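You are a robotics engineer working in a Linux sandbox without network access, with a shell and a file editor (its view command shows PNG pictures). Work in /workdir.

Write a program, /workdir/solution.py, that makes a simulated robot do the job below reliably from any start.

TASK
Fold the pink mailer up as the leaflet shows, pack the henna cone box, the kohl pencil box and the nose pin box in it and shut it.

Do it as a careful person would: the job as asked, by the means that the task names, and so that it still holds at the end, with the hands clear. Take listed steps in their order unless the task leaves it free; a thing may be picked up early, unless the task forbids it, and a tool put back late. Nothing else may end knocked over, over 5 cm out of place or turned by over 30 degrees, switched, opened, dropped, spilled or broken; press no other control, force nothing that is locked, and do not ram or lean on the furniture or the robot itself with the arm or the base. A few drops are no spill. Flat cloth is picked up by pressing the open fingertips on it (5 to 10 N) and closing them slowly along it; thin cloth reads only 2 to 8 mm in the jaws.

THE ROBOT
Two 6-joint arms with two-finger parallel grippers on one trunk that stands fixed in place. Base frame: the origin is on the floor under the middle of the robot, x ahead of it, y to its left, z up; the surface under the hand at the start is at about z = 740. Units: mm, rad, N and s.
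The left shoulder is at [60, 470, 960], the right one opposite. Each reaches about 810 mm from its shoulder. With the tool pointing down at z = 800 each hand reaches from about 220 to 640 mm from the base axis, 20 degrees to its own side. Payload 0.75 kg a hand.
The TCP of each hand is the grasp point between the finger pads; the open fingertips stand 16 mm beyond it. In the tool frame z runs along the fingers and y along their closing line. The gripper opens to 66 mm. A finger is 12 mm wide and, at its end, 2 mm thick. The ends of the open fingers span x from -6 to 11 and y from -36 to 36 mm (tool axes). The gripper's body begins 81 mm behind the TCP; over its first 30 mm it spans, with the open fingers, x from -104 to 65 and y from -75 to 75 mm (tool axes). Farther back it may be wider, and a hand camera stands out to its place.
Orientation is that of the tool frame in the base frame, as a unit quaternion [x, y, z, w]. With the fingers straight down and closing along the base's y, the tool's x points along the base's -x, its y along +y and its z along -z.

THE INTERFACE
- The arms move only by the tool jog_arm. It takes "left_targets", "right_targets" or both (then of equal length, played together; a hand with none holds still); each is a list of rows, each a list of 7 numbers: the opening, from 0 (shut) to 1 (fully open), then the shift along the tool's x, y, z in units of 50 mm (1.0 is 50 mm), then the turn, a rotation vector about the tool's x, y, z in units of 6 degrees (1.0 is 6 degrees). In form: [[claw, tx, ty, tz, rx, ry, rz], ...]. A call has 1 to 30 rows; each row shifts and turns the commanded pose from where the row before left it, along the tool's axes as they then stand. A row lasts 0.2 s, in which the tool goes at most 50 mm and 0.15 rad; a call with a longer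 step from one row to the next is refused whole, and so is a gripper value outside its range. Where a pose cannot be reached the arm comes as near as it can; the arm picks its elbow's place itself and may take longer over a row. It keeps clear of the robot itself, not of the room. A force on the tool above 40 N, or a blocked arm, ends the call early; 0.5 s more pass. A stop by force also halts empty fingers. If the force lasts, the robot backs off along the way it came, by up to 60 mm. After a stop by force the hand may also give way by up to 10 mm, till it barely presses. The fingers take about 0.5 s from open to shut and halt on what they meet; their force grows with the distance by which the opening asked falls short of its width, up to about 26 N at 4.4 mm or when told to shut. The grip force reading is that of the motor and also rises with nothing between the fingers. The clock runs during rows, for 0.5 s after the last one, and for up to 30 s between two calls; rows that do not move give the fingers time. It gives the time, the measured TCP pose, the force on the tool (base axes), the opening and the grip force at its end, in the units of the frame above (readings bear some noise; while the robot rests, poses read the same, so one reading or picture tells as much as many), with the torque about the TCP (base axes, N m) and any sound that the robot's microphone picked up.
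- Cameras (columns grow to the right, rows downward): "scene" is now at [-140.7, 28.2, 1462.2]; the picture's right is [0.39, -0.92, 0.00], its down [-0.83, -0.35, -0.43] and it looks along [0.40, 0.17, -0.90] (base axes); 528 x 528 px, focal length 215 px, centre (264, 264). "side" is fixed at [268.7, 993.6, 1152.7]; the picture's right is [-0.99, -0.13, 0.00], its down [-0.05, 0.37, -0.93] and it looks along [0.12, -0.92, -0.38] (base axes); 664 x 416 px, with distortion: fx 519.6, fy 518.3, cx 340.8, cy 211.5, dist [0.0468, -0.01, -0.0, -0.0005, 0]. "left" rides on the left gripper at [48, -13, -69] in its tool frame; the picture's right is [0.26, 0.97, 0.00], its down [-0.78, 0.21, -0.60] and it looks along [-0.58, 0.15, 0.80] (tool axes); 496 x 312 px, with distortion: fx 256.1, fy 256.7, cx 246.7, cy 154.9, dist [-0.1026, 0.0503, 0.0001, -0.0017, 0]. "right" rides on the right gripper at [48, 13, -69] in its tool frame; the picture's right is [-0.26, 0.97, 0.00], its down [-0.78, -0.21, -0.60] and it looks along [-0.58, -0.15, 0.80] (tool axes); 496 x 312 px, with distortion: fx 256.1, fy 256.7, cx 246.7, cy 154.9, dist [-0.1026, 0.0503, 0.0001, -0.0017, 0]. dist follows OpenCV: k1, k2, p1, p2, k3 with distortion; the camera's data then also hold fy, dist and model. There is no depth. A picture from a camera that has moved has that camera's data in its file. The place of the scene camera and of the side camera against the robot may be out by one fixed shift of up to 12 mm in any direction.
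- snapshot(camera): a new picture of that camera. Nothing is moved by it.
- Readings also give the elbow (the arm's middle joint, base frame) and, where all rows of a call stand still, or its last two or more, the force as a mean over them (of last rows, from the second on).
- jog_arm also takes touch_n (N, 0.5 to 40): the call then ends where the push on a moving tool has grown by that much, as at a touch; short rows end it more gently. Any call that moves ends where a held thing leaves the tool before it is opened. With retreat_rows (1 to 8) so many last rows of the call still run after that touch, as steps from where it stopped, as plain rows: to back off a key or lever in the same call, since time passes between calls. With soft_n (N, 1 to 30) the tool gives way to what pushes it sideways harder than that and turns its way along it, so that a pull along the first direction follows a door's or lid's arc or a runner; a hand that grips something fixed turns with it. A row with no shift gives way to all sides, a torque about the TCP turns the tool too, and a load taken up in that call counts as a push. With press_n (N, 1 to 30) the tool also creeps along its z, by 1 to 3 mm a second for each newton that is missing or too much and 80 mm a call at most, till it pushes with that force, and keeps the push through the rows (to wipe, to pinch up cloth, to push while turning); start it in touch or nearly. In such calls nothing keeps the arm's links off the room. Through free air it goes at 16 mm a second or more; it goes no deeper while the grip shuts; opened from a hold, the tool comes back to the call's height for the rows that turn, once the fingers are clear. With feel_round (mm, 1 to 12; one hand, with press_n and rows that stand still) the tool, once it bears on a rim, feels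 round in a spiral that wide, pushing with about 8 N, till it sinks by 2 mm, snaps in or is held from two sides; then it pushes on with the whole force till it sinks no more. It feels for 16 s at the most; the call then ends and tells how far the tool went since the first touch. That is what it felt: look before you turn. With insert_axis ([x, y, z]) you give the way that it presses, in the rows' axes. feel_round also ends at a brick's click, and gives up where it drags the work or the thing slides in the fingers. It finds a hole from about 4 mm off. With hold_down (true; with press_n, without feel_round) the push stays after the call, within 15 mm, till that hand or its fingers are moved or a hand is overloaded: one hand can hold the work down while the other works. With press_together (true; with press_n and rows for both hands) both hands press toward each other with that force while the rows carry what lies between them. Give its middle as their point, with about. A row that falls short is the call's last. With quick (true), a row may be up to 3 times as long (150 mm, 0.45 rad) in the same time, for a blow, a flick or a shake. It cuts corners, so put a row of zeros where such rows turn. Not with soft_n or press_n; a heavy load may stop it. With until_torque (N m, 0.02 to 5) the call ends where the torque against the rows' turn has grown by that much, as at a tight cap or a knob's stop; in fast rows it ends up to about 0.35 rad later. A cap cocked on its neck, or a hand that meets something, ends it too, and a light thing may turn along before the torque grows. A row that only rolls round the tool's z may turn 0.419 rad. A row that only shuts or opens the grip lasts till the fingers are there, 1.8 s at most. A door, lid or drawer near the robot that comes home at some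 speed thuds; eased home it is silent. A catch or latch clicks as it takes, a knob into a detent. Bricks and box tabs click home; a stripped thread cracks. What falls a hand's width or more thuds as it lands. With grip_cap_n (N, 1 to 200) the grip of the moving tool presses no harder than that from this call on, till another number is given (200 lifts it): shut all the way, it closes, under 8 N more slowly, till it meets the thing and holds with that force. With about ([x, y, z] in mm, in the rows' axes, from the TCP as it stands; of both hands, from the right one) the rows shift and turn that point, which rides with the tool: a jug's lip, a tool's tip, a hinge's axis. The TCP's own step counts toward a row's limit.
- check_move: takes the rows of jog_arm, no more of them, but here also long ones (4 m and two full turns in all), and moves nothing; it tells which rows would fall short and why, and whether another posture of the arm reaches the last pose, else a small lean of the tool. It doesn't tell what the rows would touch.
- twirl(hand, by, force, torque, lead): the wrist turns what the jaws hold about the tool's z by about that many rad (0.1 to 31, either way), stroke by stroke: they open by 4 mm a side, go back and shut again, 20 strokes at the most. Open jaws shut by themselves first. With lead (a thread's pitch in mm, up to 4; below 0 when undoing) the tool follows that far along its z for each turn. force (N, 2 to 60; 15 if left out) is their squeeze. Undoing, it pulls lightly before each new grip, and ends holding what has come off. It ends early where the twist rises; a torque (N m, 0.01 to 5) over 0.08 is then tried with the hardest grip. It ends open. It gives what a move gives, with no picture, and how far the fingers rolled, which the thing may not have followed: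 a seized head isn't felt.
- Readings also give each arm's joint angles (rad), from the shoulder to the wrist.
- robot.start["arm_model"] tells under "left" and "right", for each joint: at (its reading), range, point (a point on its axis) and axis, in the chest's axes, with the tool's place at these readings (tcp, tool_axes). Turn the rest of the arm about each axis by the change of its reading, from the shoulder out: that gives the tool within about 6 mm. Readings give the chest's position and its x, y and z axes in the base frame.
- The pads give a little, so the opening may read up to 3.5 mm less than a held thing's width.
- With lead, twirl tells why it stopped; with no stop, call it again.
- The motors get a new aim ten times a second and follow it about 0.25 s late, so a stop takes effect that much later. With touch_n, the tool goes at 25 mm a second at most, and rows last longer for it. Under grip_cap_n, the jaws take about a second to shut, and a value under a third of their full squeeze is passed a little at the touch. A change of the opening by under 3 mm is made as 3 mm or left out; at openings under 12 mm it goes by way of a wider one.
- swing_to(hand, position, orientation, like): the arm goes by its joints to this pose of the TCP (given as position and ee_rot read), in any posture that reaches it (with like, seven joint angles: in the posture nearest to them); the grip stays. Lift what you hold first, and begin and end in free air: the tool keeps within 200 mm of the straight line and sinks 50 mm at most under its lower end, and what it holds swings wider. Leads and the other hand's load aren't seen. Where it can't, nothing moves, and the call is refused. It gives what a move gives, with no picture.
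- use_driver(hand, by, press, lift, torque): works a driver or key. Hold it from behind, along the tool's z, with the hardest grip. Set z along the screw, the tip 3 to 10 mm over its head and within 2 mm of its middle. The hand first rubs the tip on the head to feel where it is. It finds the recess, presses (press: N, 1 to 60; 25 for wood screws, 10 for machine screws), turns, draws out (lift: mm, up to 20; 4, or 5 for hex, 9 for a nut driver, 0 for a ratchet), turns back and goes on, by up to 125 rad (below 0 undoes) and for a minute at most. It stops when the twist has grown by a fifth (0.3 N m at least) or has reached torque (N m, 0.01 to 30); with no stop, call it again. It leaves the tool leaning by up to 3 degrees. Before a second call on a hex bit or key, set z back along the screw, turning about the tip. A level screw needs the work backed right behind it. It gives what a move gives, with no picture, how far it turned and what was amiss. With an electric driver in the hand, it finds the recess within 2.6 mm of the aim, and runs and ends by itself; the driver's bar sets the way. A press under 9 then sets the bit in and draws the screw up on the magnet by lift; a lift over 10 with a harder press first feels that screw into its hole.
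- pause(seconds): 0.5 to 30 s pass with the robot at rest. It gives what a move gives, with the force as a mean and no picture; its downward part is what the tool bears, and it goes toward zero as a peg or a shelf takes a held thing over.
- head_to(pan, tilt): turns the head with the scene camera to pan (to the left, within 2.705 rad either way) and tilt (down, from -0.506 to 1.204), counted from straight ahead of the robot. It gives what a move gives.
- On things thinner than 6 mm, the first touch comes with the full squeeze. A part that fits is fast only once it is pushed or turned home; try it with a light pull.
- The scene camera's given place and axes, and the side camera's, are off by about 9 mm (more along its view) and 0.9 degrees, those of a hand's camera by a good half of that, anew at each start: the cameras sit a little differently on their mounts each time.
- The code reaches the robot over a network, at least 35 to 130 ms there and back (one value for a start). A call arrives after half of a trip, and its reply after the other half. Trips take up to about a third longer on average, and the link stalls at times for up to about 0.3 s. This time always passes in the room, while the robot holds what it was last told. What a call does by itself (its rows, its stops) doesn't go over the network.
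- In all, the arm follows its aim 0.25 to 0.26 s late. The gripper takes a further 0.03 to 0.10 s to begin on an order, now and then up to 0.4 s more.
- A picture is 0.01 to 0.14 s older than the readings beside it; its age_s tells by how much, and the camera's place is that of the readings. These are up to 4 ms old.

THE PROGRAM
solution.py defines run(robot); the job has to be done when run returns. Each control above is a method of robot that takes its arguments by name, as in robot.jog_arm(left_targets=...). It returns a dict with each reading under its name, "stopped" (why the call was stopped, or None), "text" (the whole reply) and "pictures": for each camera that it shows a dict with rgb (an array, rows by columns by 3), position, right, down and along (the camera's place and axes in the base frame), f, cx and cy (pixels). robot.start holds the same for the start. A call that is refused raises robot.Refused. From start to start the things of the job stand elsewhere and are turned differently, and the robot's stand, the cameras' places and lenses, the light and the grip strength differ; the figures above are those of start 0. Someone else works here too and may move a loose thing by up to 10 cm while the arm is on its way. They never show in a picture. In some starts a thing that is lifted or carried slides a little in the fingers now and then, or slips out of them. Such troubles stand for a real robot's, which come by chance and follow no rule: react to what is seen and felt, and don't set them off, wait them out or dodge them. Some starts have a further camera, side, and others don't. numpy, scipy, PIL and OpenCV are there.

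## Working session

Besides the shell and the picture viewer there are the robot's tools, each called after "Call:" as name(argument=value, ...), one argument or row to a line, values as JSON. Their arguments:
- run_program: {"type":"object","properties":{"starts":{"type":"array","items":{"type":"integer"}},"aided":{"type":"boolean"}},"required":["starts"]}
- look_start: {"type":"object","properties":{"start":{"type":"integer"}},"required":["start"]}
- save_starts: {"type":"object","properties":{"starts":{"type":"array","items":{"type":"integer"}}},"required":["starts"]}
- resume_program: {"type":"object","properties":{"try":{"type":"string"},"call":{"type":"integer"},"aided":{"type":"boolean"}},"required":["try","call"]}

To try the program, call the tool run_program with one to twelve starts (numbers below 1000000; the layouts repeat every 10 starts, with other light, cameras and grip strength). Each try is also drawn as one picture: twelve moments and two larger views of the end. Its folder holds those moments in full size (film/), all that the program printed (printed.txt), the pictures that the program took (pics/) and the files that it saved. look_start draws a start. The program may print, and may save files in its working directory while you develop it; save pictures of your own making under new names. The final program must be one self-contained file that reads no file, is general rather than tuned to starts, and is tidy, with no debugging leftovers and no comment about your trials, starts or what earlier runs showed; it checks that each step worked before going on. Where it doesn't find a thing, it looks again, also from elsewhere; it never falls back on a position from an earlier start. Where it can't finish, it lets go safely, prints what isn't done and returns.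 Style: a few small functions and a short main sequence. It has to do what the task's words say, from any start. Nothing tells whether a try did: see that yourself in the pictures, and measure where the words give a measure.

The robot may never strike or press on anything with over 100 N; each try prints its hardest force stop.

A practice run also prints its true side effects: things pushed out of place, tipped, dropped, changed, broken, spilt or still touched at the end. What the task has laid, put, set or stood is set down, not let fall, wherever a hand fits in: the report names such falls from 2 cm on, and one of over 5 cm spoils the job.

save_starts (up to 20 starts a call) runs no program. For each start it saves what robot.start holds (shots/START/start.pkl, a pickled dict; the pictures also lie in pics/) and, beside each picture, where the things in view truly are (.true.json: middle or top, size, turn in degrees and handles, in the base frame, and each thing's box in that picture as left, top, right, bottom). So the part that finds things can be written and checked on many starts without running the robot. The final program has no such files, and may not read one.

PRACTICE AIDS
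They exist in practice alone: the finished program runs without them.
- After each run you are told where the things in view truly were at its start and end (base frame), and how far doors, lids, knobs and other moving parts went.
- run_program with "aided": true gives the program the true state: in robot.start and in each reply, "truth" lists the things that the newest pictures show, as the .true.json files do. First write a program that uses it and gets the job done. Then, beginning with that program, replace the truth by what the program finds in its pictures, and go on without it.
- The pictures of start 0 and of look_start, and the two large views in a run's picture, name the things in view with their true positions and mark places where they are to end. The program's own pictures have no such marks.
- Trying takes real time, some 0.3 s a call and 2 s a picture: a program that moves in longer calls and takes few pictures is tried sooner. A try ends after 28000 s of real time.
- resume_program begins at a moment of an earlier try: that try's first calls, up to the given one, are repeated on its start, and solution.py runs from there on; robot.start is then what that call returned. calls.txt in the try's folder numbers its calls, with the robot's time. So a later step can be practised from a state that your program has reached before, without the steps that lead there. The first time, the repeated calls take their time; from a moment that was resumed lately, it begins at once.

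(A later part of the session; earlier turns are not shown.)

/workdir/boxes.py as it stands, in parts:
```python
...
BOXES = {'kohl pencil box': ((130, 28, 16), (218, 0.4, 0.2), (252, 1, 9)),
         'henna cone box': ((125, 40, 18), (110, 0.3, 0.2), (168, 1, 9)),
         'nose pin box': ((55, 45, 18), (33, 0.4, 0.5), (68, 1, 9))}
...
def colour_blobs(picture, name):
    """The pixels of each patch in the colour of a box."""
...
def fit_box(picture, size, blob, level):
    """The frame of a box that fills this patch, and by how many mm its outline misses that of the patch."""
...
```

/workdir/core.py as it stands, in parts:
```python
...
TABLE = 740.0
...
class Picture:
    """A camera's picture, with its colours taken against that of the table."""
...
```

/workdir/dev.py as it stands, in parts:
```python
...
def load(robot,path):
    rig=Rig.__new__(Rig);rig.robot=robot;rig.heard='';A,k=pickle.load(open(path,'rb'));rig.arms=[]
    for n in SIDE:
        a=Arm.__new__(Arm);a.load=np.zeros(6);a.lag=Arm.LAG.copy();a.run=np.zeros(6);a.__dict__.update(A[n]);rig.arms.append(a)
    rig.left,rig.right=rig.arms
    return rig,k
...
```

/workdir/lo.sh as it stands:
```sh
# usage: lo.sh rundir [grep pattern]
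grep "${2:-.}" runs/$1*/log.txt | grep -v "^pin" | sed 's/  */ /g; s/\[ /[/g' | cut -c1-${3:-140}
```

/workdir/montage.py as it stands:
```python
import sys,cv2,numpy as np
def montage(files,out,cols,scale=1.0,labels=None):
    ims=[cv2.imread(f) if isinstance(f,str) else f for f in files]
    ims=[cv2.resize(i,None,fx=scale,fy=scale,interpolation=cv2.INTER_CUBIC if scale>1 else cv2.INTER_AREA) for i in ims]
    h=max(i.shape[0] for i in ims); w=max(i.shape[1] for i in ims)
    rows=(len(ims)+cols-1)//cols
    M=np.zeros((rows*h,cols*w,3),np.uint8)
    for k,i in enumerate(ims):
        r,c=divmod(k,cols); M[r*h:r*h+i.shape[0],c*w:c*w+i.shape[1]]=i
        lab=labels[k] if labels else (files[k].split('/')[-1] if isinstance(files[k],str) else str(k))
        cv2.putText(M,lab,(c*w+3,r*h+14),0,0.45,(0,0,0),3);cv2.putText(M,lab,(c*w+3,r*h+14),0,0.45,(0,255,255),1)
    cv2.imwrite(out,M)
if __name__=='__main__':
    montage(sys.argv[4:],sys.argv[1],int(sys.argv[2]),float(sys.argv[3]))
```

```bash
cd /workdir && sed -n 385,462p core.py
```

```text
    def pixels(self, points, place=None):
        """Where points show in the picture; NaN far out of view."""
        place, d = self.place if place is None else place, self.data
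        seen = (np.asarray(points, float) - place[:3, 3]) @ place[:3, :3]
        xy = seen[..., :2] / np.maximum(seen[..., 2:], 1e-3)
        xy[np.linalg.norm(xy, axis=-1) > 2.2] = np.nan
        x, y, (k1, k2, p1, p2, k3) = xy[..., 0], xy[..., 1], d.get('dist', np.zeros(5))
        r2 = x * x + y * y
        s = 1 + r2 * (k1 + r2 * (k2 + r2 * k3))
        return np.stack([d['f'] * (x * s + 2 * p1 * x * y + p2 * (r2 + 2 * x * x)) + d['cx'],
                         d.get('fy', d['f']) * (y * s + p1 * (r2 + 2 * y * y) + 2 * p2 * x * y) + d['cy']], -1)

    def normals(self, points, along, outward, place=None):
        """Pixels of edge points, and the picture's directions across the edges, outwards."""
        at = self.pixels(points, place)
        tangent = self.pixels(points + 0.5 * along, place) - at
        normal = tangent[:, ::-1] * [1, -1] / (np.linalg.norm(tangent, axis=1, keepdims=True) + 1e-9)
        return at, normal * np.sign(((self.pixels(points + outward, place) - at) * normal).sum(1))[:, None]

    def on_level(self, pixel, z):
        """The point at the height z that shows at this pixel."""
        d = self.data
        lens = np.array([[d['f'], 0, d['cx']], [0, d.get('fy', d['f']), d['cy']], [0, 0, 1]])
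        x, y = cv2.undistortPoints(np.float32([[pixel]]), lens, np.array(d.get('dist', [])))[0, 0]
        ray = self.place[:3, :3] @ (x, y, 1)
        return self.place[:3, 3] + ray * (z - self.place[2, 3]) / min(ray[2], -0.05)


def sample(image, pixels):
    at = np.nan_to_num(pixels, nan=-9) - 0.5
    return map_coordinates(image, [at[..., 1], at[..., 0]], order=1, cval=np.nan)


def steps_across(image, at, normal, reach, width, valid=None):
    """Place and size of the largest fall of the image along each normal."""
    t = np.arange(-reach - width, reach + width + 0.01, 0.5)
    line, k = at[:, None] + t[:, None] * normal[:, None], int(4 * width)
    values = sample(image, line)
    if valid is not None:
        values[~(sample(valid, line) > 0.5)] = np.nan
    fall = np.nan_to_num(values[:, :-k] - values[:, k:])
    best, size = fall.argmax(1), fall.max(1)
    weight = np.clip(fall - 0.6 * size[:, None], 0, None) * (np.abs(np.arange(fall.shape[1]) - best[:, None]) <= k)
    shift = (weight * t[k // 2:-k // 2]).sum(1) / (weight.sum(1) + 1e-9)
    return at + shift[:, None] * normal, np.where((best > 0) & (best < fall.shape[1] - 1), size, 0)


def finger_edges(gap):
    """Points, directions and outward sides of the fingers' outline, in the tool frame."""
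    edges = []
    for s in (1, -1):
        for d in np.linspace(3, 38, 12):
            far, near = np.array([-0.358, s * 0.098, -1]), np.array([0.208, s * 0.416, -1])
            edges.append([(-0.88, s * gap / 2, 16) + d * far, far, (-3, 0, 0)])
            edges.append([(8.71, s * (gap / 2 + 2.71), 16) + d * near, near, (0, 3 * s, 0)])
        edges += [[(x, s * gap / 2, 16), (1, 0, 0), (0, 0, 3)] for x in np.linspace(1, 6.7, 6)]
    return np.array(edges, float).transpose(1, 0, 2)


def find_mount(pictures, nominal, gap):
    """The camera's frame on the hand, from the outline of the open fingers."""
    picture, edges = pictures[0], finger_edges(gap)
    dark = -np.max([p.light for p in pictures], axis=0)
    soft = cv2.GaussianBlur(np.clip(dark, -110, -60), (0, 0), 2)
    shifts = np.array(list(itertools.product(np.arange(-15, 15.1, 1.5), repeat=3)))
    at, normal = picture.pixels(edges[0] - shifts[:, None], nominal), picture.normals(*edges, nominal)[1]
    score = np.nansum(sample(soft, at - 4 * normal) - sample(soft, at + 4 * normal), axis=1)
    x = np.r_[shifts[score.argmax()], 0, 0, 0]
    for reach in (8, 4, 2, 2):
        at, normal = picture.normals(*edges, nudge(nominal, x))
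        found, size = steps_across(dark, at, normal, reach, 1.5)
        x = least_squares(lambda x: np.r_[
            ((picture.pixels(edges[0], nudge(nominal, x)) - found) * normal).sum(1)[size > 30] / 0.3,
            x[:3] / 5, x[3:] / 1.2], x, loss='soft_l1').x
    return nudge(nominal, x)


 CREASE MODEL: constant yield moment (~0.28 Nm/165mm), spring-back 0.36*max+7.5; fingertip outside mu~0.5. Flap couple crease OK (061 crease_flap=753, rest 66). Tuck needs lid pre-set (shut it with flap outside, hold 4 s).
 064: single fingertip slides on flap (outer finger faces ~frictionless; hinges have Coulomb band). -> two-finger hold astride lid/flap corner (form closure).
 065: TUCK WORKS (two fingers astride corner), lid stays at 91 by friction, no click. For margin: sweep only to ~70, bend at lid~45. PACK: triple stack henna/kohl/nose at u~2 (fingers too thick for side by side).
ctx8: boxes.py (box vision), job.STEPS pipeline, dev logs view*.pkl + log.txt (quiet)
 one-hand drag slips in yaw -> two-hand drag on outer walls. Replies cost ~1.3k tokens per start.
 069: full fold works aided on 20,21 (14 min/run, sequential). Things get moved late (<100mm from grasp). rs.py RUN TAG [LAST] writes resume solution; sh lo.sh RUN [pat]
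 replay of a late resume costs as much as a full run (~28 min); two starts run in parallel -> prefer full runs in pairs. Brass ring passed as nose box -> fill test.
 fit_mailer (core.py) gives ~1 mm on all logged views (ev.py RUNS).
```

```bash
cd /workdir && cat ev.py ev2.py ev3.py vw.py && ls runs | tail -12 && ls runs/070_start20 | head -80 | tr '\n' ' '
```

```text
from dev import *
import glob,sys,time
def views(run):
    for f in sorted(glob.glob(f'runs/{run}*/view*.pkl')):
        v=pickle.load(open(f,'rb'));P=[]
        for p in v['pics']:
            q=Picture({**p['data'],'rgb':cv2.imdecode(p['data']['rgb'],1)},p['white']);q.place=p['place'];P.append(q)
        v['P']=P;v['k']=int(f[-7:-4]);yield v
def overlay(p,B,A,scene=False):
    im=p.data['rgb'][:,:,::-1].copy();z=3 if scene else 1
    if scene: im=cv2.resize(im,None,fx=3,fy=3,interpolation=cv2.INTER_CUBIC)
    pts,found,n,_=silhouette(p,B,A,4)
    for a in p.pixels(pts): cv2.circle(im,tuple(np.int32(a*z)),1,(255,0,0),-1)
    return im[570:882,544:1040] if scene else im
if __name__=='__main__':
  rng=np.random.default_rng(0)
  for run in sys.argv[1:]:
    A={};B=None;out=[]
    for v in views(run):
        A.update(v['A']);T=v['B']
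        g={h:(0 if abs(a)<2.5 else 90 if abs(a-90)<2.5 else a+rng.normal()*6) for h,a in A.items()}
        t=time.time();Bf,Af=fit_mailer(v['P'],T@flat(*rng.normal(size=3)*[5,5,2],0),g)
        e=pose(Bf)-pose(T);bad={short(h):round(Af[h]-A[h]) for h in A if abs(Af[h]-A[h])>6}
        out.append(f"{v['k']}{v['tag'].split('.')[-1][:7]} {e[0]:.1f},{e[1]:.1f},{e[2]:.1f}")
    print(run,' | '.join(out),time.time()-t)
from ev import *
rng=np.random.default_rng(0)
for run in sys.argv[1:]:
    A={};out=[];E=[]
    for v in views(run):
        A.update(v['A']);T=v['B']
        if not any(abs(a)>3 for a in A.values()): continue
        errs=[]
        for k in range(5):
            g={h:(0 if abs(a)<2.5 else 90 if abs(a-90)<2.5 else a+rng.choice([-12,12])) for h,a in A.items()}
            Bf,Af=fit_mailer(v['P'],T@flat(*rng.normal(size=3)*[9,9,3],0),g)
            E.append((np.abs(pose(Bf)-pose(T)).max().round(1),v['k']));errs.append([Af[h]-A[h] for h in A])
        e=np.abs(errs).max(0)
        out.append(f"{v['k']}{v['tag'].split('.')[-1][:7]} "+','.join(f'{short(h)}{x:.0f}' for h,x in zip(A,e) if x>4))
    print(run,' | '.join(out));print([(float(a),b) for a,b in sorted(E)[-8:]])
from ev import *
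want={15:['front'],17:[('front ear',1)],20:[('back ear',1)],22:[('front ear',-1)],25:[('back ear',-1)],29:[('inner',1),('outer',1)],32:['back'],34:['lid'],38:[('inner',-1),('outer',-1)],40:[('outer',-1),('inner',1)],42:[('wing',1)],44:[('wing',-1),'flap']}
A={}
for v in views(sys.argv[1]):
    A.update(v['A'])
    for h in want.get(v['k'],[]):
        r=np.arange(-80,61,10);s=np.array([agreement(v['P'],v['B'],{**A,h:A[h]+d}) for d in r]);print(v['k'],short(h),round(A[h]),(s-s[8]).round().astype(int),round(s[8]))
import sys,glob,pickle,cv2,numpy as np
from montage import montage
ims=[];lab=[]
for a in sys.argv[2:]:
    r,k=a.split(':');v=pickle.load(open(glob.glob(f'runs/{r}*/view{int(k):03d}.pkl')[0],'rb'))
    for i,p in enumerate(v['pics']):
        im=cv2.imdecode(p['data']['rgb'],1)[:,:,::-1]
        ims.append(cv2.resize(im[160:368,99:429],(496,312),interpolation=cv2.INTER_CUBIC) if i==0 else im);lab.append(a+' '+v['tag'] if i==0 else '')
montage(ims,'v/a.png',3,float(sys.argv[1]),lab)
062_start16
063_start16
064_start16
065_start16
066_start12
066_start13
067_start12
068_start20
068_start21
069_start20
069_start21
070_start20
calls.txt film film.png log.txt pics printed.txt s001_failed_side.jpg solution.py view001.pkl view002.pkl view003.pkl view004.pkl view005.pkl 
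```

```bash
cd /workdir && sed -n 326,386p core.py && sh lo.sh 069_start20 "==\|^lift" 170 | head -60
```

```text
                self.step(rows, {arm: q})
        self.play(rows)
        for arm in tips:
            arm.learn()

    def grip(self, openings, rows=4, **options):
        for arm, opening in openings.items():
            arm.opening = opening
        self.play({arm: [[arm.opening / JAW] + [0] * 6] * rows for arm in openings}, **options)

    def look(self, arm=None):
        """A picture from the camera of this arm, or else of the scene; its place is as calibrated."""
        name = arm.name if arm else 'scene'
        reply = self.robot.snapshot(camera=name)
        picture = Picture(reply['pictures'][name], self.whites.get(name))
        self.whites[name] = picture.white
        if arm and arm.mount is not None:
            picture.place = arm.tool(arm.q) @ arm.mount
        elif not arm and self.head is not None:
            picture.place = self.head
        self.seen(name, reply, picture)
        return picture


def hand(p, point=(0, 0, -1), camera=(-1, 0, 0)):
    """Fingertip frame at p, pointing that way, with the camera towards that side."""
    z = unit(point)
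    y = unit(np.cross(z, camera))
    return frame(np.array([np.cross(y, z), y, z]).T, p)


# ---------------------------------------------------------------- pictures

class Picture:
    """A camera's picture, with its colours taken against that of the table."""

    def __init__(self, data, white=None):
        self.data, self.rgb = data, np.float32(data['rgb'])
        self.place = frame(squared([data['right'], data['down'], data['along']]), data['position'])
        self.white = self.table_colour() if white is None else white
        self.light = self.rgb.mean(2)
        self.hsv = cv2.cvtColor(self.rgb / self.white, cv2.COLOR_RGB2HSV)
        self.pink = np.clip(self.rgb / self.white @ np.float32([1, -1.6, 0.6]), 0, 0.4)
        self.lit = np.float32(cv2.blur(self.hsv[..., 2], (5, 5)) > 0.4)
        dark = cv2.morphologyEx(np.uint8(self.hsv[..., 2] < 0.33), cv2.MORPH_OPEN, np.ones((7, 7), np.uint8))
        self.clear = np.float32(cv2.erode(1 - dark, np.ones((7, 7), np.uint8), borderValue=0))

    def table_colour(self):
        at = self.pixels(list(itertools.product(range(240, 640, 8), range(-480, 480, 8), [TABLE])))
        rgb = np.stack([sample(channel, at) for channel in self.rgb.transpose(2, 0, 1)], 1)
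        rgb = rgb[rgb.min(1) > 0.55 * np.maximum(rgb.max(1), np.nanpercentile(rgb, 70))]
        pink = rgb @ (1, -1.6, 0.6) / rgb.sum(1)
        return np.median(rgb[pink < np.percentile(pink, 10) + 0.03], 0)

    def votes(self):
        """1 where the picture shows pink card, -1 where it shows the table, 0 where that cannot be told."""
        hue, saturation, _ = self.hsv.transpose(2, 0, 1)
        card = (self.pink > 0.13) & ((hue > 290) | (hue < 20))
        return self.lit * (np.float32(card) - ((self.pink < 0.11) & (saturation < 0.35)))

    def pixels(self, points, place=None):
[1] == survey [353.6 167.9 18.7] F [0 0 -3] [5 4 1] gap 66 66
[2] == clear_way [353.6 167.9 18.7] F [-4 3 -2] [2 2 1] gap 66 66
[3] == bring_home [373.3 20. 0.1] F [4 -4 0] [4 3 0] gap 66 66
lift 1 [31.9, 30.6, 30.6, 30.8] 30.8 [-10.7 4.1 -4. ]
lift 1 [41.4, 31.9, 27.3, 26.8, 20.2, 5.5] 5.5 [-1.9 -1.8 -1. ]
[5] == fold_front [371.4 17.9 0.5] front=81 Lfe=-1 Rfe=-1 F [1 0 -2] [5 5 -3] gap 28 66
lift 1 [37.8, 27.3, 27.3, 27.3] 27.3 [-5. 8.3 -0.7]
lift 1 [36.3, 29.7, 19.1, 6.8, 4.6] 4.6 [0.7 -2.5 -6.7]
[9] == ears_l [369.3 14.3 0.3] Lbe=88 F [4 -3 1] [0 0 -3] gap 28 66
lift 1 [34.5, 27.7, 27.5, 27.7] 27.5 [-3.5 -8.7 -0.2]
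lift 0 [38.1, 29.3, 23.8, 7.7, 5.5] 5.1 [-1.3 -0.9 -5.6]
[13] == ears_r [368.6 17.2 0.9] Rbe=85 F [-1 0 -2] [4 4 0] gap 66 28
lift -1 [40.0, 28.6, 28.6, 28.6] 28.6 [-3.4 9.5 -1.1]
lift -1 [35.2, 29.0, 29.0, 29.3, 21.1, 4.8] 4.8 [-0.6 1.8 -2.1]
[15] == prep_l [367.4 15.1 0.2] Li=68 Lt=2 Lo=49 Lfe=85 F [4 -4 0] [4 3 0] gap 0 66
[24] == raise_back [363.9 13.2 -1.2] F [4 -3 0] [-1 -1 17] gap 66 2
[27] == close_l [366.3 15.4 -2.6] Lfe=90 Li=124 Lo=90 Lt=54 Lbe=90 F [-1 1 -2] [2 1 9] gap 9 2
[29] == bend_lid_back [373.4 16. 0.8] lid=-50 F [0 -1 -2] [5 6 -1] gap 8 0
[36] == press_l [362.6 15.2 -1.5] Li=92 Lt=88 front=87 F [0 -3 10] [4 3 -3] gap 9 0
lift -2 [38.5, 0.0] 0.0 [-0.2 -0.2 -2.9]
lift -2 [43.1, 36.7, 36.5, 34.5, 22.9, 3.1] 3.3 [-0.1 -1.4 -1.2]
[38] == crease_r [366.5 18.8 -0.2] Ri=59 Rt=10 F [0 1 14] [0 0 -2] gap 9 28
[41] == close_r [365.9 18.7 -0.5] Ri=126 Ro=90 Rt=50 F [0 0 12] [2 6 -1] gap 9 10
[46] == press_r [363.4 16.7 0.3] Rt=86 Ri=93 F [4 -3 0] [3 3 -1] gap 0 30
[49] == wing_l [364. 19. 0.] Lw=90 F [4 -3 0] [4 3 0] gap 66 30
[52] == wing_r [364.9 17. 0.5] Rw=90 Lt=86 F [4 -3 1] [4 3 2] gap 30 66
```

```bash
cd /workdir && for r in 068_start20 068_start21 069_start20 069_start21 070; do sh lo.sh $r "^spot\|^box" 130; done | grep -v "box $" | cut -c1-110 | head -70; cat t9.py
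```

```text
spot kohl pencil box 6.2@[430.6 -142.2]
spot kohl pencil box 1.4@[428.6 -138. ]
box kohl [428.6 -138. 117.3] err [-0.4 0. ] -2 tilt 0
spot kohl pencil box 0.8@[427.1 -141.9]
spot kohl pencil box 2.3@[270.8 -342.3]
box kohl [270.8 -342.3 91.4] err [-2.2 -1.3] 0 tilt 0
spot henna cone box 8.1@[323.1 472. ]
spot henna cone box 3.8@[320.3 469.4]
box henna [320.3 469.4 -29.3] err [1.3 -3.6] 0 tilt 0
spot kohl pencil box 5.5@[450.3 -259.4]
spot kohl pencil box 1.0@[447.6 -253.9]
box kohl [447.6 -253.9 31.7] err [0.6 -0.9] 0 tilt 0
spot kohl pencil box 0.9@[444.4 -254.2]
spot kohl pencil box 1.8@[526.6 -280.9]
spot kohl pencil box 1.2@[523.9 -280.5]
box kohl [523.9 -280.5 31.5] err [-0.1 -0.5] 1 tilt 0
spot henna cone box 17.0@[591.7 375. ]
spot henna cone box 3.0@[597.6 386.1]
box henna [597.6 386.1 57.2] err [0.6 -2.9] 1 tilt 0
spot nose pin box 14.6@[696.1 -556.2] 14.9@[678.5 -771.6] 8.9@[585.1 -84.8] 11.3@[506.3 -877.6] 12.1@[406.8 -7
spot nose pin box 1.3@[592.7 -84.5]
box nose [592.7 -84.5 31.1] err [0.7 -1.5] -2 tilt 0
spot nose pin box 1.6@[591.8 -88.8]
spot nose pin box 1.6@[407.1 -310.1] 5.1@[742.3 -568.2]
box nose [407.1 -310.1 179.8] err [-0.9 -1.1] -1 tilt 0
spot kohl pencil box 5.9@[430.5 -143.8]
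spot kohl pencil box 1.8@[429.8 -138.8]
box kohl [429.8 -138.8 117.4] err [0.8 -0.8] -2 tilt 0
spot kohl pencil box 1.2@[433.9 -139.1]
spot kohl pencil box 1.9@[540.5 -265.3]
box kohl [540.5 -265.3 -180. ] err [-1.5 -2.3] -1 tilt 0
spot henna cone box 7.6@[323.5 471.7]
spot henna cone box 3.8@[320.9 469.4]
box henna [320.9 469.4 150.5] err [1.9 -3.6] 0 tilt 0
spot nose pin box 16.4@[673. -663.9] 2.7@[542.4 -109.2] 3.2@[493.6 -765.9] 20.2@[530.1 -1145. ] 3.1@[410.4 -11
spot nose pin box 0.8@[541.8 -105.9]
box nose [541.8 -105.9 123.8] err [-1.2 -1.9] -1 tilt 0
spot nose pin box 3.7@[549.1 -102. ] 3.2@[908.2 -293.6]
spot nose pin box 4.0@[278.8 -292.7]
box nose [278.8 -292.7 94.6] err [3.8 1.3] 4 tilt 0
spot kohl pencil box 6.6@[543.7 -270.5]
spot kohl pencil box 1.4@[542.1 -266. ]
box kohl [542.1 -266. 0. ] err [0.1 -3. ] -1 tilt 0
spot kohl pencil box 0.9@[536.8 -266.7]
spot kohl pencil box 5.5@[450.9 -259.4]
spot kohl pencil box 1.2@[448.9 -254.9]
box kohl [448.9 -254.9 31.6] err [1.9 -1.9] 0 tilt 0
spot kohl pencil box 0.9@[445.9 -257.2]
spot kohl pencil box 2.0@[287. -341.3]
box kohl [287. -341.3 90.7] err [1. -1.3] 1 tilt 0
spot henna cone box 12.1@[584.7 394. ]
spot henna cone box 3.1@[599.6 386.4]
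box henna [599.6 386.4 57.6] err [2.6 -2.6] 2 tilt 0
spot nose pin box 16.3@[698.7 -557.5] 14.7@[678.3 -771.6] 6.9@[588.5 -84.8] 12.0@[507. -878.3] 5.0@[514.6 -125
spot nose pin box 1.5@[592.2 -87. ] 8.8@[823.9 -353.6]
box nose [592.2 -87. 31.5] err [0.2 -4. ] -1 tilt 0
spot nose pin box 1.8@[594.1 -87.7]
spot nose pin box 1.5@[555. -267.]
box nose [555. -267. 0.8] err [0. -3.] -1 tilt 0
spot kohl pencil box 6.6@[543.7 -270.5]
spot kohl pencil box 1.6@[540.3 -265.6]
box kohl [540.3 -265.6 -179.9] err [-1.7 -2.6] -1 tilt 0
spot kohl pencil box 0.7@[538.5 -264.1]
spot kohl pencil box 1.3@[362.8 11.3]
box kohl [362.8 11.3 89.4] err [-1.2 -5.7] -2 tilt 0
spot henna cone box 9.1@[322.5 472.4]
spot henna cone box 3.7@[321.2 469.5]
box henna [321.2 469.5 150.8] err [2.2 -3.5] 0 tilt 0
spot henna cone box 1.3@[318.3 473.2]
spot henna cone box 2.4@[367.6 24.7]
from clear import *
E={(w+' ear',t):90 for w in ('front','back') for t in (1,-1)}
A={'front':90,'back':90,'lid':-52,**E,**{(n,t):90 for n in ('outer','top','inner','wing') for t in (1,-1)}}
for B in (flat(361,19,-2),flat(378,10,3)):
  H={-1:(B@on_wall_top(-1),66)}
  K=[tuple(k) for k in path(TUCK_KEYS,2)]+[(a,) for a in (72,80,90)]
  sweep([('up',{**H,1:(above(B@over_lid(*K[0])[0],55),60)},{**A,'lid':38,'flap':62})]+[(np.round(k),{**H,1:(B@over_lid(*k)[0],round(over_lid(*k)[1]))},{**A,'lid':k[0],'flap':(*k,95)[1]}) for k in K],skip=('Rtip','Rfin','/lid','/flap'),B=B,lim=30)
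print(over_lid(54,110))
```

```bash
cd /workdir && sh lo.sh 070 | tail -12; ls runs/070_start20/pics | tail -8; cat > t12.py <<'EOF'
from dev import *
from boxes import *
import glob,json,boxes
boxes.print=lambda *a:None
from PIL import Image
def pic(f,white=None):
    d=json.load(open(f[:-4]+'.json'));d['rgb']=np.array(Image.open(f).convert('RGB'));return Picture(d,white)
if __name__=='__main__':
  for s in range(20):
    f=f'shots/{s}/pics/000_scene.png';p=pic(f)
    T={t['name']:t for t in json.load(open(f[:-4]+'.true.json'))} if isinstance(json.load(open(f[:-4]+'.true.json')),list) else None
    out=[]
    for b in colour_blobs(p,'nose pin box'):
        m,box=fit_box(p,BOXES['nose pin box'][0],b,TABLE)
        if m<30:
            h=np.median(p.hsv[np.int32(b[:,1]),np.int32(b[:,0])],0);sol=len(b)/cv2.contourArea(cv2.convexHull(np.float32(b)))
            true=T and 'nose pin box' in T and np.hypot(*(box[:2,3]-T['nose pin box']['centre'][:2]))<40
            if abs(box[1,3])<640 and box[0,3]<760: out.append(f"{'*' if true else ''}{m:.0f}@{box[0,3]:.0f},{box[1,3]:.0f} h{h[0]:.0f} s{h[1]:.2f} v{h[2]:.2f} f{sol:.1f}")
    print(s,' | '.join(out))
EOF
python3 t12.py
```

```text
box henna [321.2 469.5 150.8] err [2.2 -3.5] 0 tilt 0
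spot henna cone box 1.3@[318.3 473.2]
grip 39.2 [0. 0. -1.]
spot henna cone box 2.4@[367.6 24.7]
box henna [367.6 24.7 86.4] err [3.6 0.7] -4 tilt 0
spot nose pin box 17.0@[673.9 -664.7] 3.2@[493.5 -765.9] 24.6@[521.8 -1141.7] 3.1@[410.4 -1140.6] 30.4@[359.9 -774.4] 6.7@[323. -1048.4] 4.5
spot nose pin box 3.2@[331.1 -1029.8] 5.3@[417.9 -1128.5] 5.3@[699.5 -1498.6] 5.2@[700.2 -1590.5] 8.5@[499.3 -1964.7]
spot nose pin box 4.6@[332.9 -1039.6] 2.3@[760.9 -1395.8] 6.2@[694.7 -1491.7]
spot nose pin box 5.3@[494.3 -757.8] 5.9@[333.1 -1043.8]
box nose [494.3 -757.8 135.1] err [219.3 -463.8] 44 tilt 0
FAILED a move was cut short: stopped in row 4 (right hand): the force on the tool passed its limit at 45 N (the readings are from after the 
[1] failed [365.2 17. 0.7] Lw=90 Lt=86 Lo=90 Li=94 lid=-45 F [0 1 2] [-2 1 9] gap 66 66
908_right.json
908_right.png
911_right.json
911_right.png
915_side.json
915_side.png
916_scene.json
916_scene.png
0 4@548,-92 h47 s0.67 v1.00 f1.1 | 13@705,-442 h38 s0.60 v0.72 f1.0 | 24@397,-580 h35 s0.76 v0.73 f0.7
1 13@694,-559 h38 s0.61 v0.78 f1.0 | 4@590,-90 h43 s0.52 v0.92 f0.8 | 14@363,-608 h36 s0.53 v0.77 f0.6
2 8@645,-96 h48 s0.61 v0.92 f1.0
3 14@748,-612 h36 s0.56 v0.77 f1.2 | 4@500,-297 h50 s0.66 v0.99 f1.1
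4 12@699,-579 h41 s0.60 v0.78 f1.1 | 5@472,-256 h47 s0.58 v0.82 f0.6
5 14@715,-452 h40 s0.58 v0.84 f1.1 | 4@525,-156 h49 s0.58 v0.99 f1.1 | 17@375,-503 h36 s0.51 v0.75 f1.2 | 12@420,-600 h35 s0.78 v0.80 f1.1
6 14@758,-455 h36 s0.59 v0.75 f1.1 | 3@671,-119 h49 s0.61 v0.97 f1.2
7 14@365,-487 h36 s0.52 v0.70 f0.3 | 16@416,-571 h33 s0.78 v0.73 f0.8
8 13@752,-613 h38 s0.59 v0.72 f1.2 | 3@364,-237 h49 s0.65 v0.96 f1.0
9 16@693,-432 h38 s0.60 v0.79 f1.1 | 3@453,-132 h49 s0.68 v0.96 f1.0 | 18@369,-487 h36 s0.56 v0.81 f0.8 | 8@404,-591 h34 s0.78 v0.81 f1.0 | 20@323,-554 h35 s0.45 v0.81 f1.0
10 6@712,-469 h36 s0.59 v0.76 f1.1 | 3@544,-108 h47 s0.69 v0.93 f1.1 | 19@373,-499 h35 s0.51 v0.72 f1.0
11 11@738,-550 h40 s0.59 v0.78 f1.1 | 2@615,-66 h47 s0.57 v0.87 f0.8 | 22@393,-616 h36 s0.53 v0.77 f0.3
12 14@728,-423 h37 s0.57 v0.75 f1.1 | 8@603,-102 h46 s0.56 v0.95 f0.6 | 14@451,-573 h34 s0.75 v0.79 f0.9 | 18@363,-527 h35 s0.48 v0.73 f0.4
13 2@532,-299 h49 s0.64 v0.96 f1.1
14 15@677,-604 h37 s0.60 v0.75 f1.1 | 5@465,-275 h49 s0.69 v0.95 f1.1 | 15@356,-640 h35 s0.54 v0.72 f1.1
15 14@705,-440 h38 s0.60 v0.76 f1.0 | 4@519,-145 h50 s0.69 v1.06 f1.1 | 18@367,-487 h36 s0.57 v0.76 f1.2
16 1@685,-118 h48 s0.51 v0.96 f0.9 | 13@478,-607 h34 s0.77 v0.75 f1.0
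17 17@690,-423 h36 s0.60 v0.73 f1.1 | 3@574,-168 h46 s0.70 v0.93 f1.1 | 24@399,-555 h35 s0.74 v0.70 f0.9
18 12@754,-597 h36 s0.62 v0.73 f0.9 | 2@362,-228 h49 s0.65 v1.06 f0.9
19 14@693,-441 h37 s0.60 v0.77 f1.1 | 3@446,-141 h49 s0.67 v1.00 f1.0
```

```bash
cd /workdir && cat > t13.py <<'EOF'
from t12 import *
from collections import defaultdict
R=defaultdict(list)
fs=[f for s in range(20) for f in glob.glob(f'shots/{s}/pics/000_*.png') if 'side' not in f]
for f in fs:
    try: p=pic(f)
    except Exception: continue
    T=json.load(open(f[:-4]+'.true.json'));T={t['name']:t for t in (T if isinstance(T,list) else T['things'])}
    for n in BOXES:
        for b in colour_blobs(p,n):
            m,box=fit_box(p,BOXES[n][0],b,TABLE)
            if m<30 and abs(box[1,3])<640 and 150<box[0,3]<780:
                h=np.median(p.hsv[np.int32(b[:,1]),np.int32(b[:,0])],0)
                true=n in T and np.hypot(*(box[:2,3]-T[n]['centre'][:2]))<60
                R[n,bool(true),'scene' in f].append((round(float(h[0])),round(float(h[2])*100),round(m)))
for k,v in sorted(R.items()): print(k,len(v),' '.join('%d/%d/%d'%t for t in (sorted(v) if len(v)<13 else sorted(v)[:6]+sorted(v)[-6:])))
EOF
python3 t13.py 2>&1 | tail -20
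```

```text
('henna cone box', True, False) 17 135/66/9 137/69/6 140/63/5 140/64/2 140/64/7 141/61/1 144/62/2 144/66/5 145/57/5 145/59/2 146/66/15 148/72/7
('henna cone box', True, True) 20 126/60/9 126/62/7 127/58/9 127/58/28 127/63/8 128/59/24 134/53/8 134/56/4 134/63/8 135/60/13 135/64/8 137/55/6
('kohl pencil box', False, False) 1 231/70/3
('kohl pencil box', True, False) 18 228/66/1 229/64/4 229/69/7 229/72/3 229/72/3 229/74/2 230/73/2 230/75/1 231/55/2 231/75/3 232/67/3 232/70/2
('kohl pencil box', True, True) 20 229/64/2 229/66/4 230/63/3 230/64/5 230/66/6 231/56/5 233/58/7 233/59/6 233/60/6 233/60/6 233/64/5 233/66/5
('nose pin box', False, False) 22 34/67/22 34/68/16 34/70/14 34/71/18 34/76/8 34/81/15 36/74/13 36/74/14 36/75/6 36/77/9 36/90/2 37/84/7
('nose pin box', False, True) 35 33/73/16 34/75/13 34/79/14 34/81/8 35/70/24 35/72/15 38/78/13 38/79/16 39/78/12 40/78/11 40/84/14 41/78/12
('nose pin box', True, False) 20 45/90/1 47/100/2 47/101/2 48/96/2 48/101/1 48/101/2 50/103/4 50/105/1 50/107/4 50/113/1 51/102/3 51/112/4
('nose pin box', True, True) 19 43/92/4 46/93/3 46/95/8 47/82/5 47/87/2 47/93/3 49/97/3 49/99/4 49/100/3 49/106/2 50/99/4 50/106/4
```

```bash
cd /workdir && cut -c1-120 runs/065_start16/printed.txt | sed 's/  */ /g' | head -30; for r in 069_start20 069_start21; do sh lo.sh $r "raise \|press[0-9]\|click\|turned\|wing \|close1[68]" 125 | cut -d' ' -f2,6-; done
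```

```text
[1] flap52_80 [362.8 23. -3. ] flap=68 lid=56 F [ 4 -6 -1] [ 2 0 23] gap 53 66
[2] flap53_96 [362.8 23. -3. ] flap=89 lid=59 F [ 0 -4 0] [ 3 -1 22] gap 48 66
[3] flap54_110 [362.9 22.9 -3. ] flap=105 lid=62 F [-1 -3 1] [ 3 -2 23] gap 42 66
[4] flap62_111 [363.3 22.9 -3.2] flap=106 lid=71 F [-3 1 3] [ 3 0 23] gap 42 66
[5] flap71_108 [363.4 22.9 -3.2] flap=103 lid=77 F [-4 2 3] [ 1 -1 23] gap 42 66
[6] lid72 [363.3 23.1 -3.2] flap=99 lid=76 front=88 back=89 F [-2 3 0] [ 1 0 23] gap 63 66
[7] lid80 [363.3 23. -3.2] flap=98 lid=78 front=89 back=89 F [0 0 4] [ 2 0 23] gap 63 66
[8] lid86 [363.4 23. -3.2] flap=95 front=89 lid=84 back=91 F [1 1 4] [ 2 -1 23] gap 63 66
[9] lid90 [363.3 23. -3.2] flap=91 front=89 lid=88 back=91 F [1 2 3] [ 2 -1 24] gap 63 66
[10] lid92 [363.3 23. -3.2] front=89 flap=89 lid=91 back=91 F [0 1 4] [ 1 0 23] gap 63 66
[11] borne [363.3 22.9 -3.2] Rw=90 front=89 flap=88 lid=91 back=91 Lw=91 F [ 0 -1 9] [ 1 0 23] gap 63 66

[12] == tuck_flap [363.3 23. -3.2] Rt=78 Rw=90 Ro=90 Ri=101 lid=91 flap=88 front=89 back=91 Lt=75 Lw=91 Li=104 Lo=90 
[13] == done [363.3 23.2 -3.2] Lt=75 Lo=90 Li=104 Lw=91 Rt=78 Ro=90 Ri=101 Rw=90 F [ 3 -2 1] [ 1 0 -2] gap 63 66
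raise back=16 F [-4 1 28] [12 8 -9] gap 66 2
raise back=45 F [-4 1 29] [12 7 -12] gap 66 2
raise back=52 F [-4 2 30] [13 5 -11] gap 66 2
raise back=72 F [4 -2 0] [0 2 6] gap 66 2
raise back=83 F [4 -3 0] [-1 0 14] gap 66 2
raise back=88 F [4 -3 0] [-1 -1 17] gap 66 2
close16 Lfe=90 Li=127 Lo=90 Lt=43 Lbe=90 front=84 F [-1 -2 -4] [3 2 10] gap 13 2
press20 -0.8] Lt=66 Li=114 Lo=90 front=84 back=82 F [1 -2 12] [4 8 15] gap 9 0
press28 -0.8] Lt=70 Li=110 Lo=90 front=84 back=82 F [3 -2 11] [3 6 21] gap 9 0
press34 -0.8] Lt=78 Li=102 Lo=90 back=83 front=84 F [4 -1 8] [4 7 25] gap 9 0
press39 -0.8] Lt=83 Li=98 Lo=90 back=83 front=85 F [5 -4 6] [6 13 26] gap 9 0
press43 -0.8] Lt=86 Li=95 Lo=90 back=84 front=85 F [5 -5 5] [7 12 28] gap 9 0
press47 -0.9] Lt=87 Li=93 Lo=90 back=84 front=85 F [7 -5 4] [7 10 33] gap 9 0
click,
close16 Ri=130 Rfe=90 Ro=90 Rt=37 Rbe=90 front=88 F [1 0 12] [3 9 0] gap 9 15
press20 -0.1] Rt=82 Ri=98 Ro=90 front=89 back=88 F [4 -7 18] [5 5 7] gap 0 9
press28 -0.1] Rt=83 Ri=97 Ro=90 front=89 back=88 F [4 -9 18] [4 7 7] gap 0 9
press34 0.1] Rt=85 Ri=95 Ro=90 back=89 front=89 F [7 -10 28] [5 8 5] gap 0 9
press39 0.1] Rt=87 Ri=94 Ro=90 back=89 front=89 F [7 -13 32] [5 8 6] gap 0 9
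click,
turned ] Lw=52 Rw=0 back=90 lid=-42 F [5 -4 -2] [1 2 19] gap 22 9
wing Lw=156 lid=-47 back=90 Rw=0 F [-4 4 3] [1 -2 20] gap 25 9
turned Rw=50 Lw=90 back=90 F [0 0 19] [5 4 -2] gap 9 22
wing Rw=156 lid=-44 back=90 Lw=90 F [0 1 22] [-3 -4 3] gap 9 25
raise back=17 F [-2 1 28] [9 7 -10] gap 66 2
raise back=44 F [-2 1 30] [12 9 -12] gap 66 2
raise back=50 F [-2 2 29] [12 7 -10] gap 66 2
raise back=70 F [4 -3 0] [1 2 8] gap 66 2
raise back=81 F [3 -4 0] [-3 -2 16] gap 66 2
raise back=89 F [4 -4 1] [-2 0 16] gap 66 2
close16 Lfe=90 Li=127 Lt=44 Lo=90 Lbe=90 front=86 F [3 -7 -4] [1 3 10] gap 13 2
press20 -1. ] Lt=65 Li=115 Lo=90 front=86 back=82 F [0 -1 11] [5 8 14] gap 9 0
press28 -1.2] Lt=70 Li=110 Lo=90 front=86 back=82 F [1 -2 9] [7 13 17] gap 9 0
press34 -1.2] Lt=77 Li=103 Lo=90 front=86 back=83 F [2 -4 8] [5 10 23] gap 9 0
press39 -1.3] Lt=80 Li=100 Lo=90 front=86 back=83 F [3 -4 6] [6 10 25] gap 9 0
press43 -1.2] Lt=85 Li=96 Lo=90 front=86 back=84 F [4 -6 5] [8 13 28] gap 9 0
press47 -1.2] Lt=86 Li=95 Lo=90 front=86 back=84 F [3 -6 6] [6 12 30] gap 9 0
press50 -1.2] Lt=86 Li=94 Lo=90 front=86 back=84 F [3 -5 6] [6 10 33] gap 9 0
click,
```

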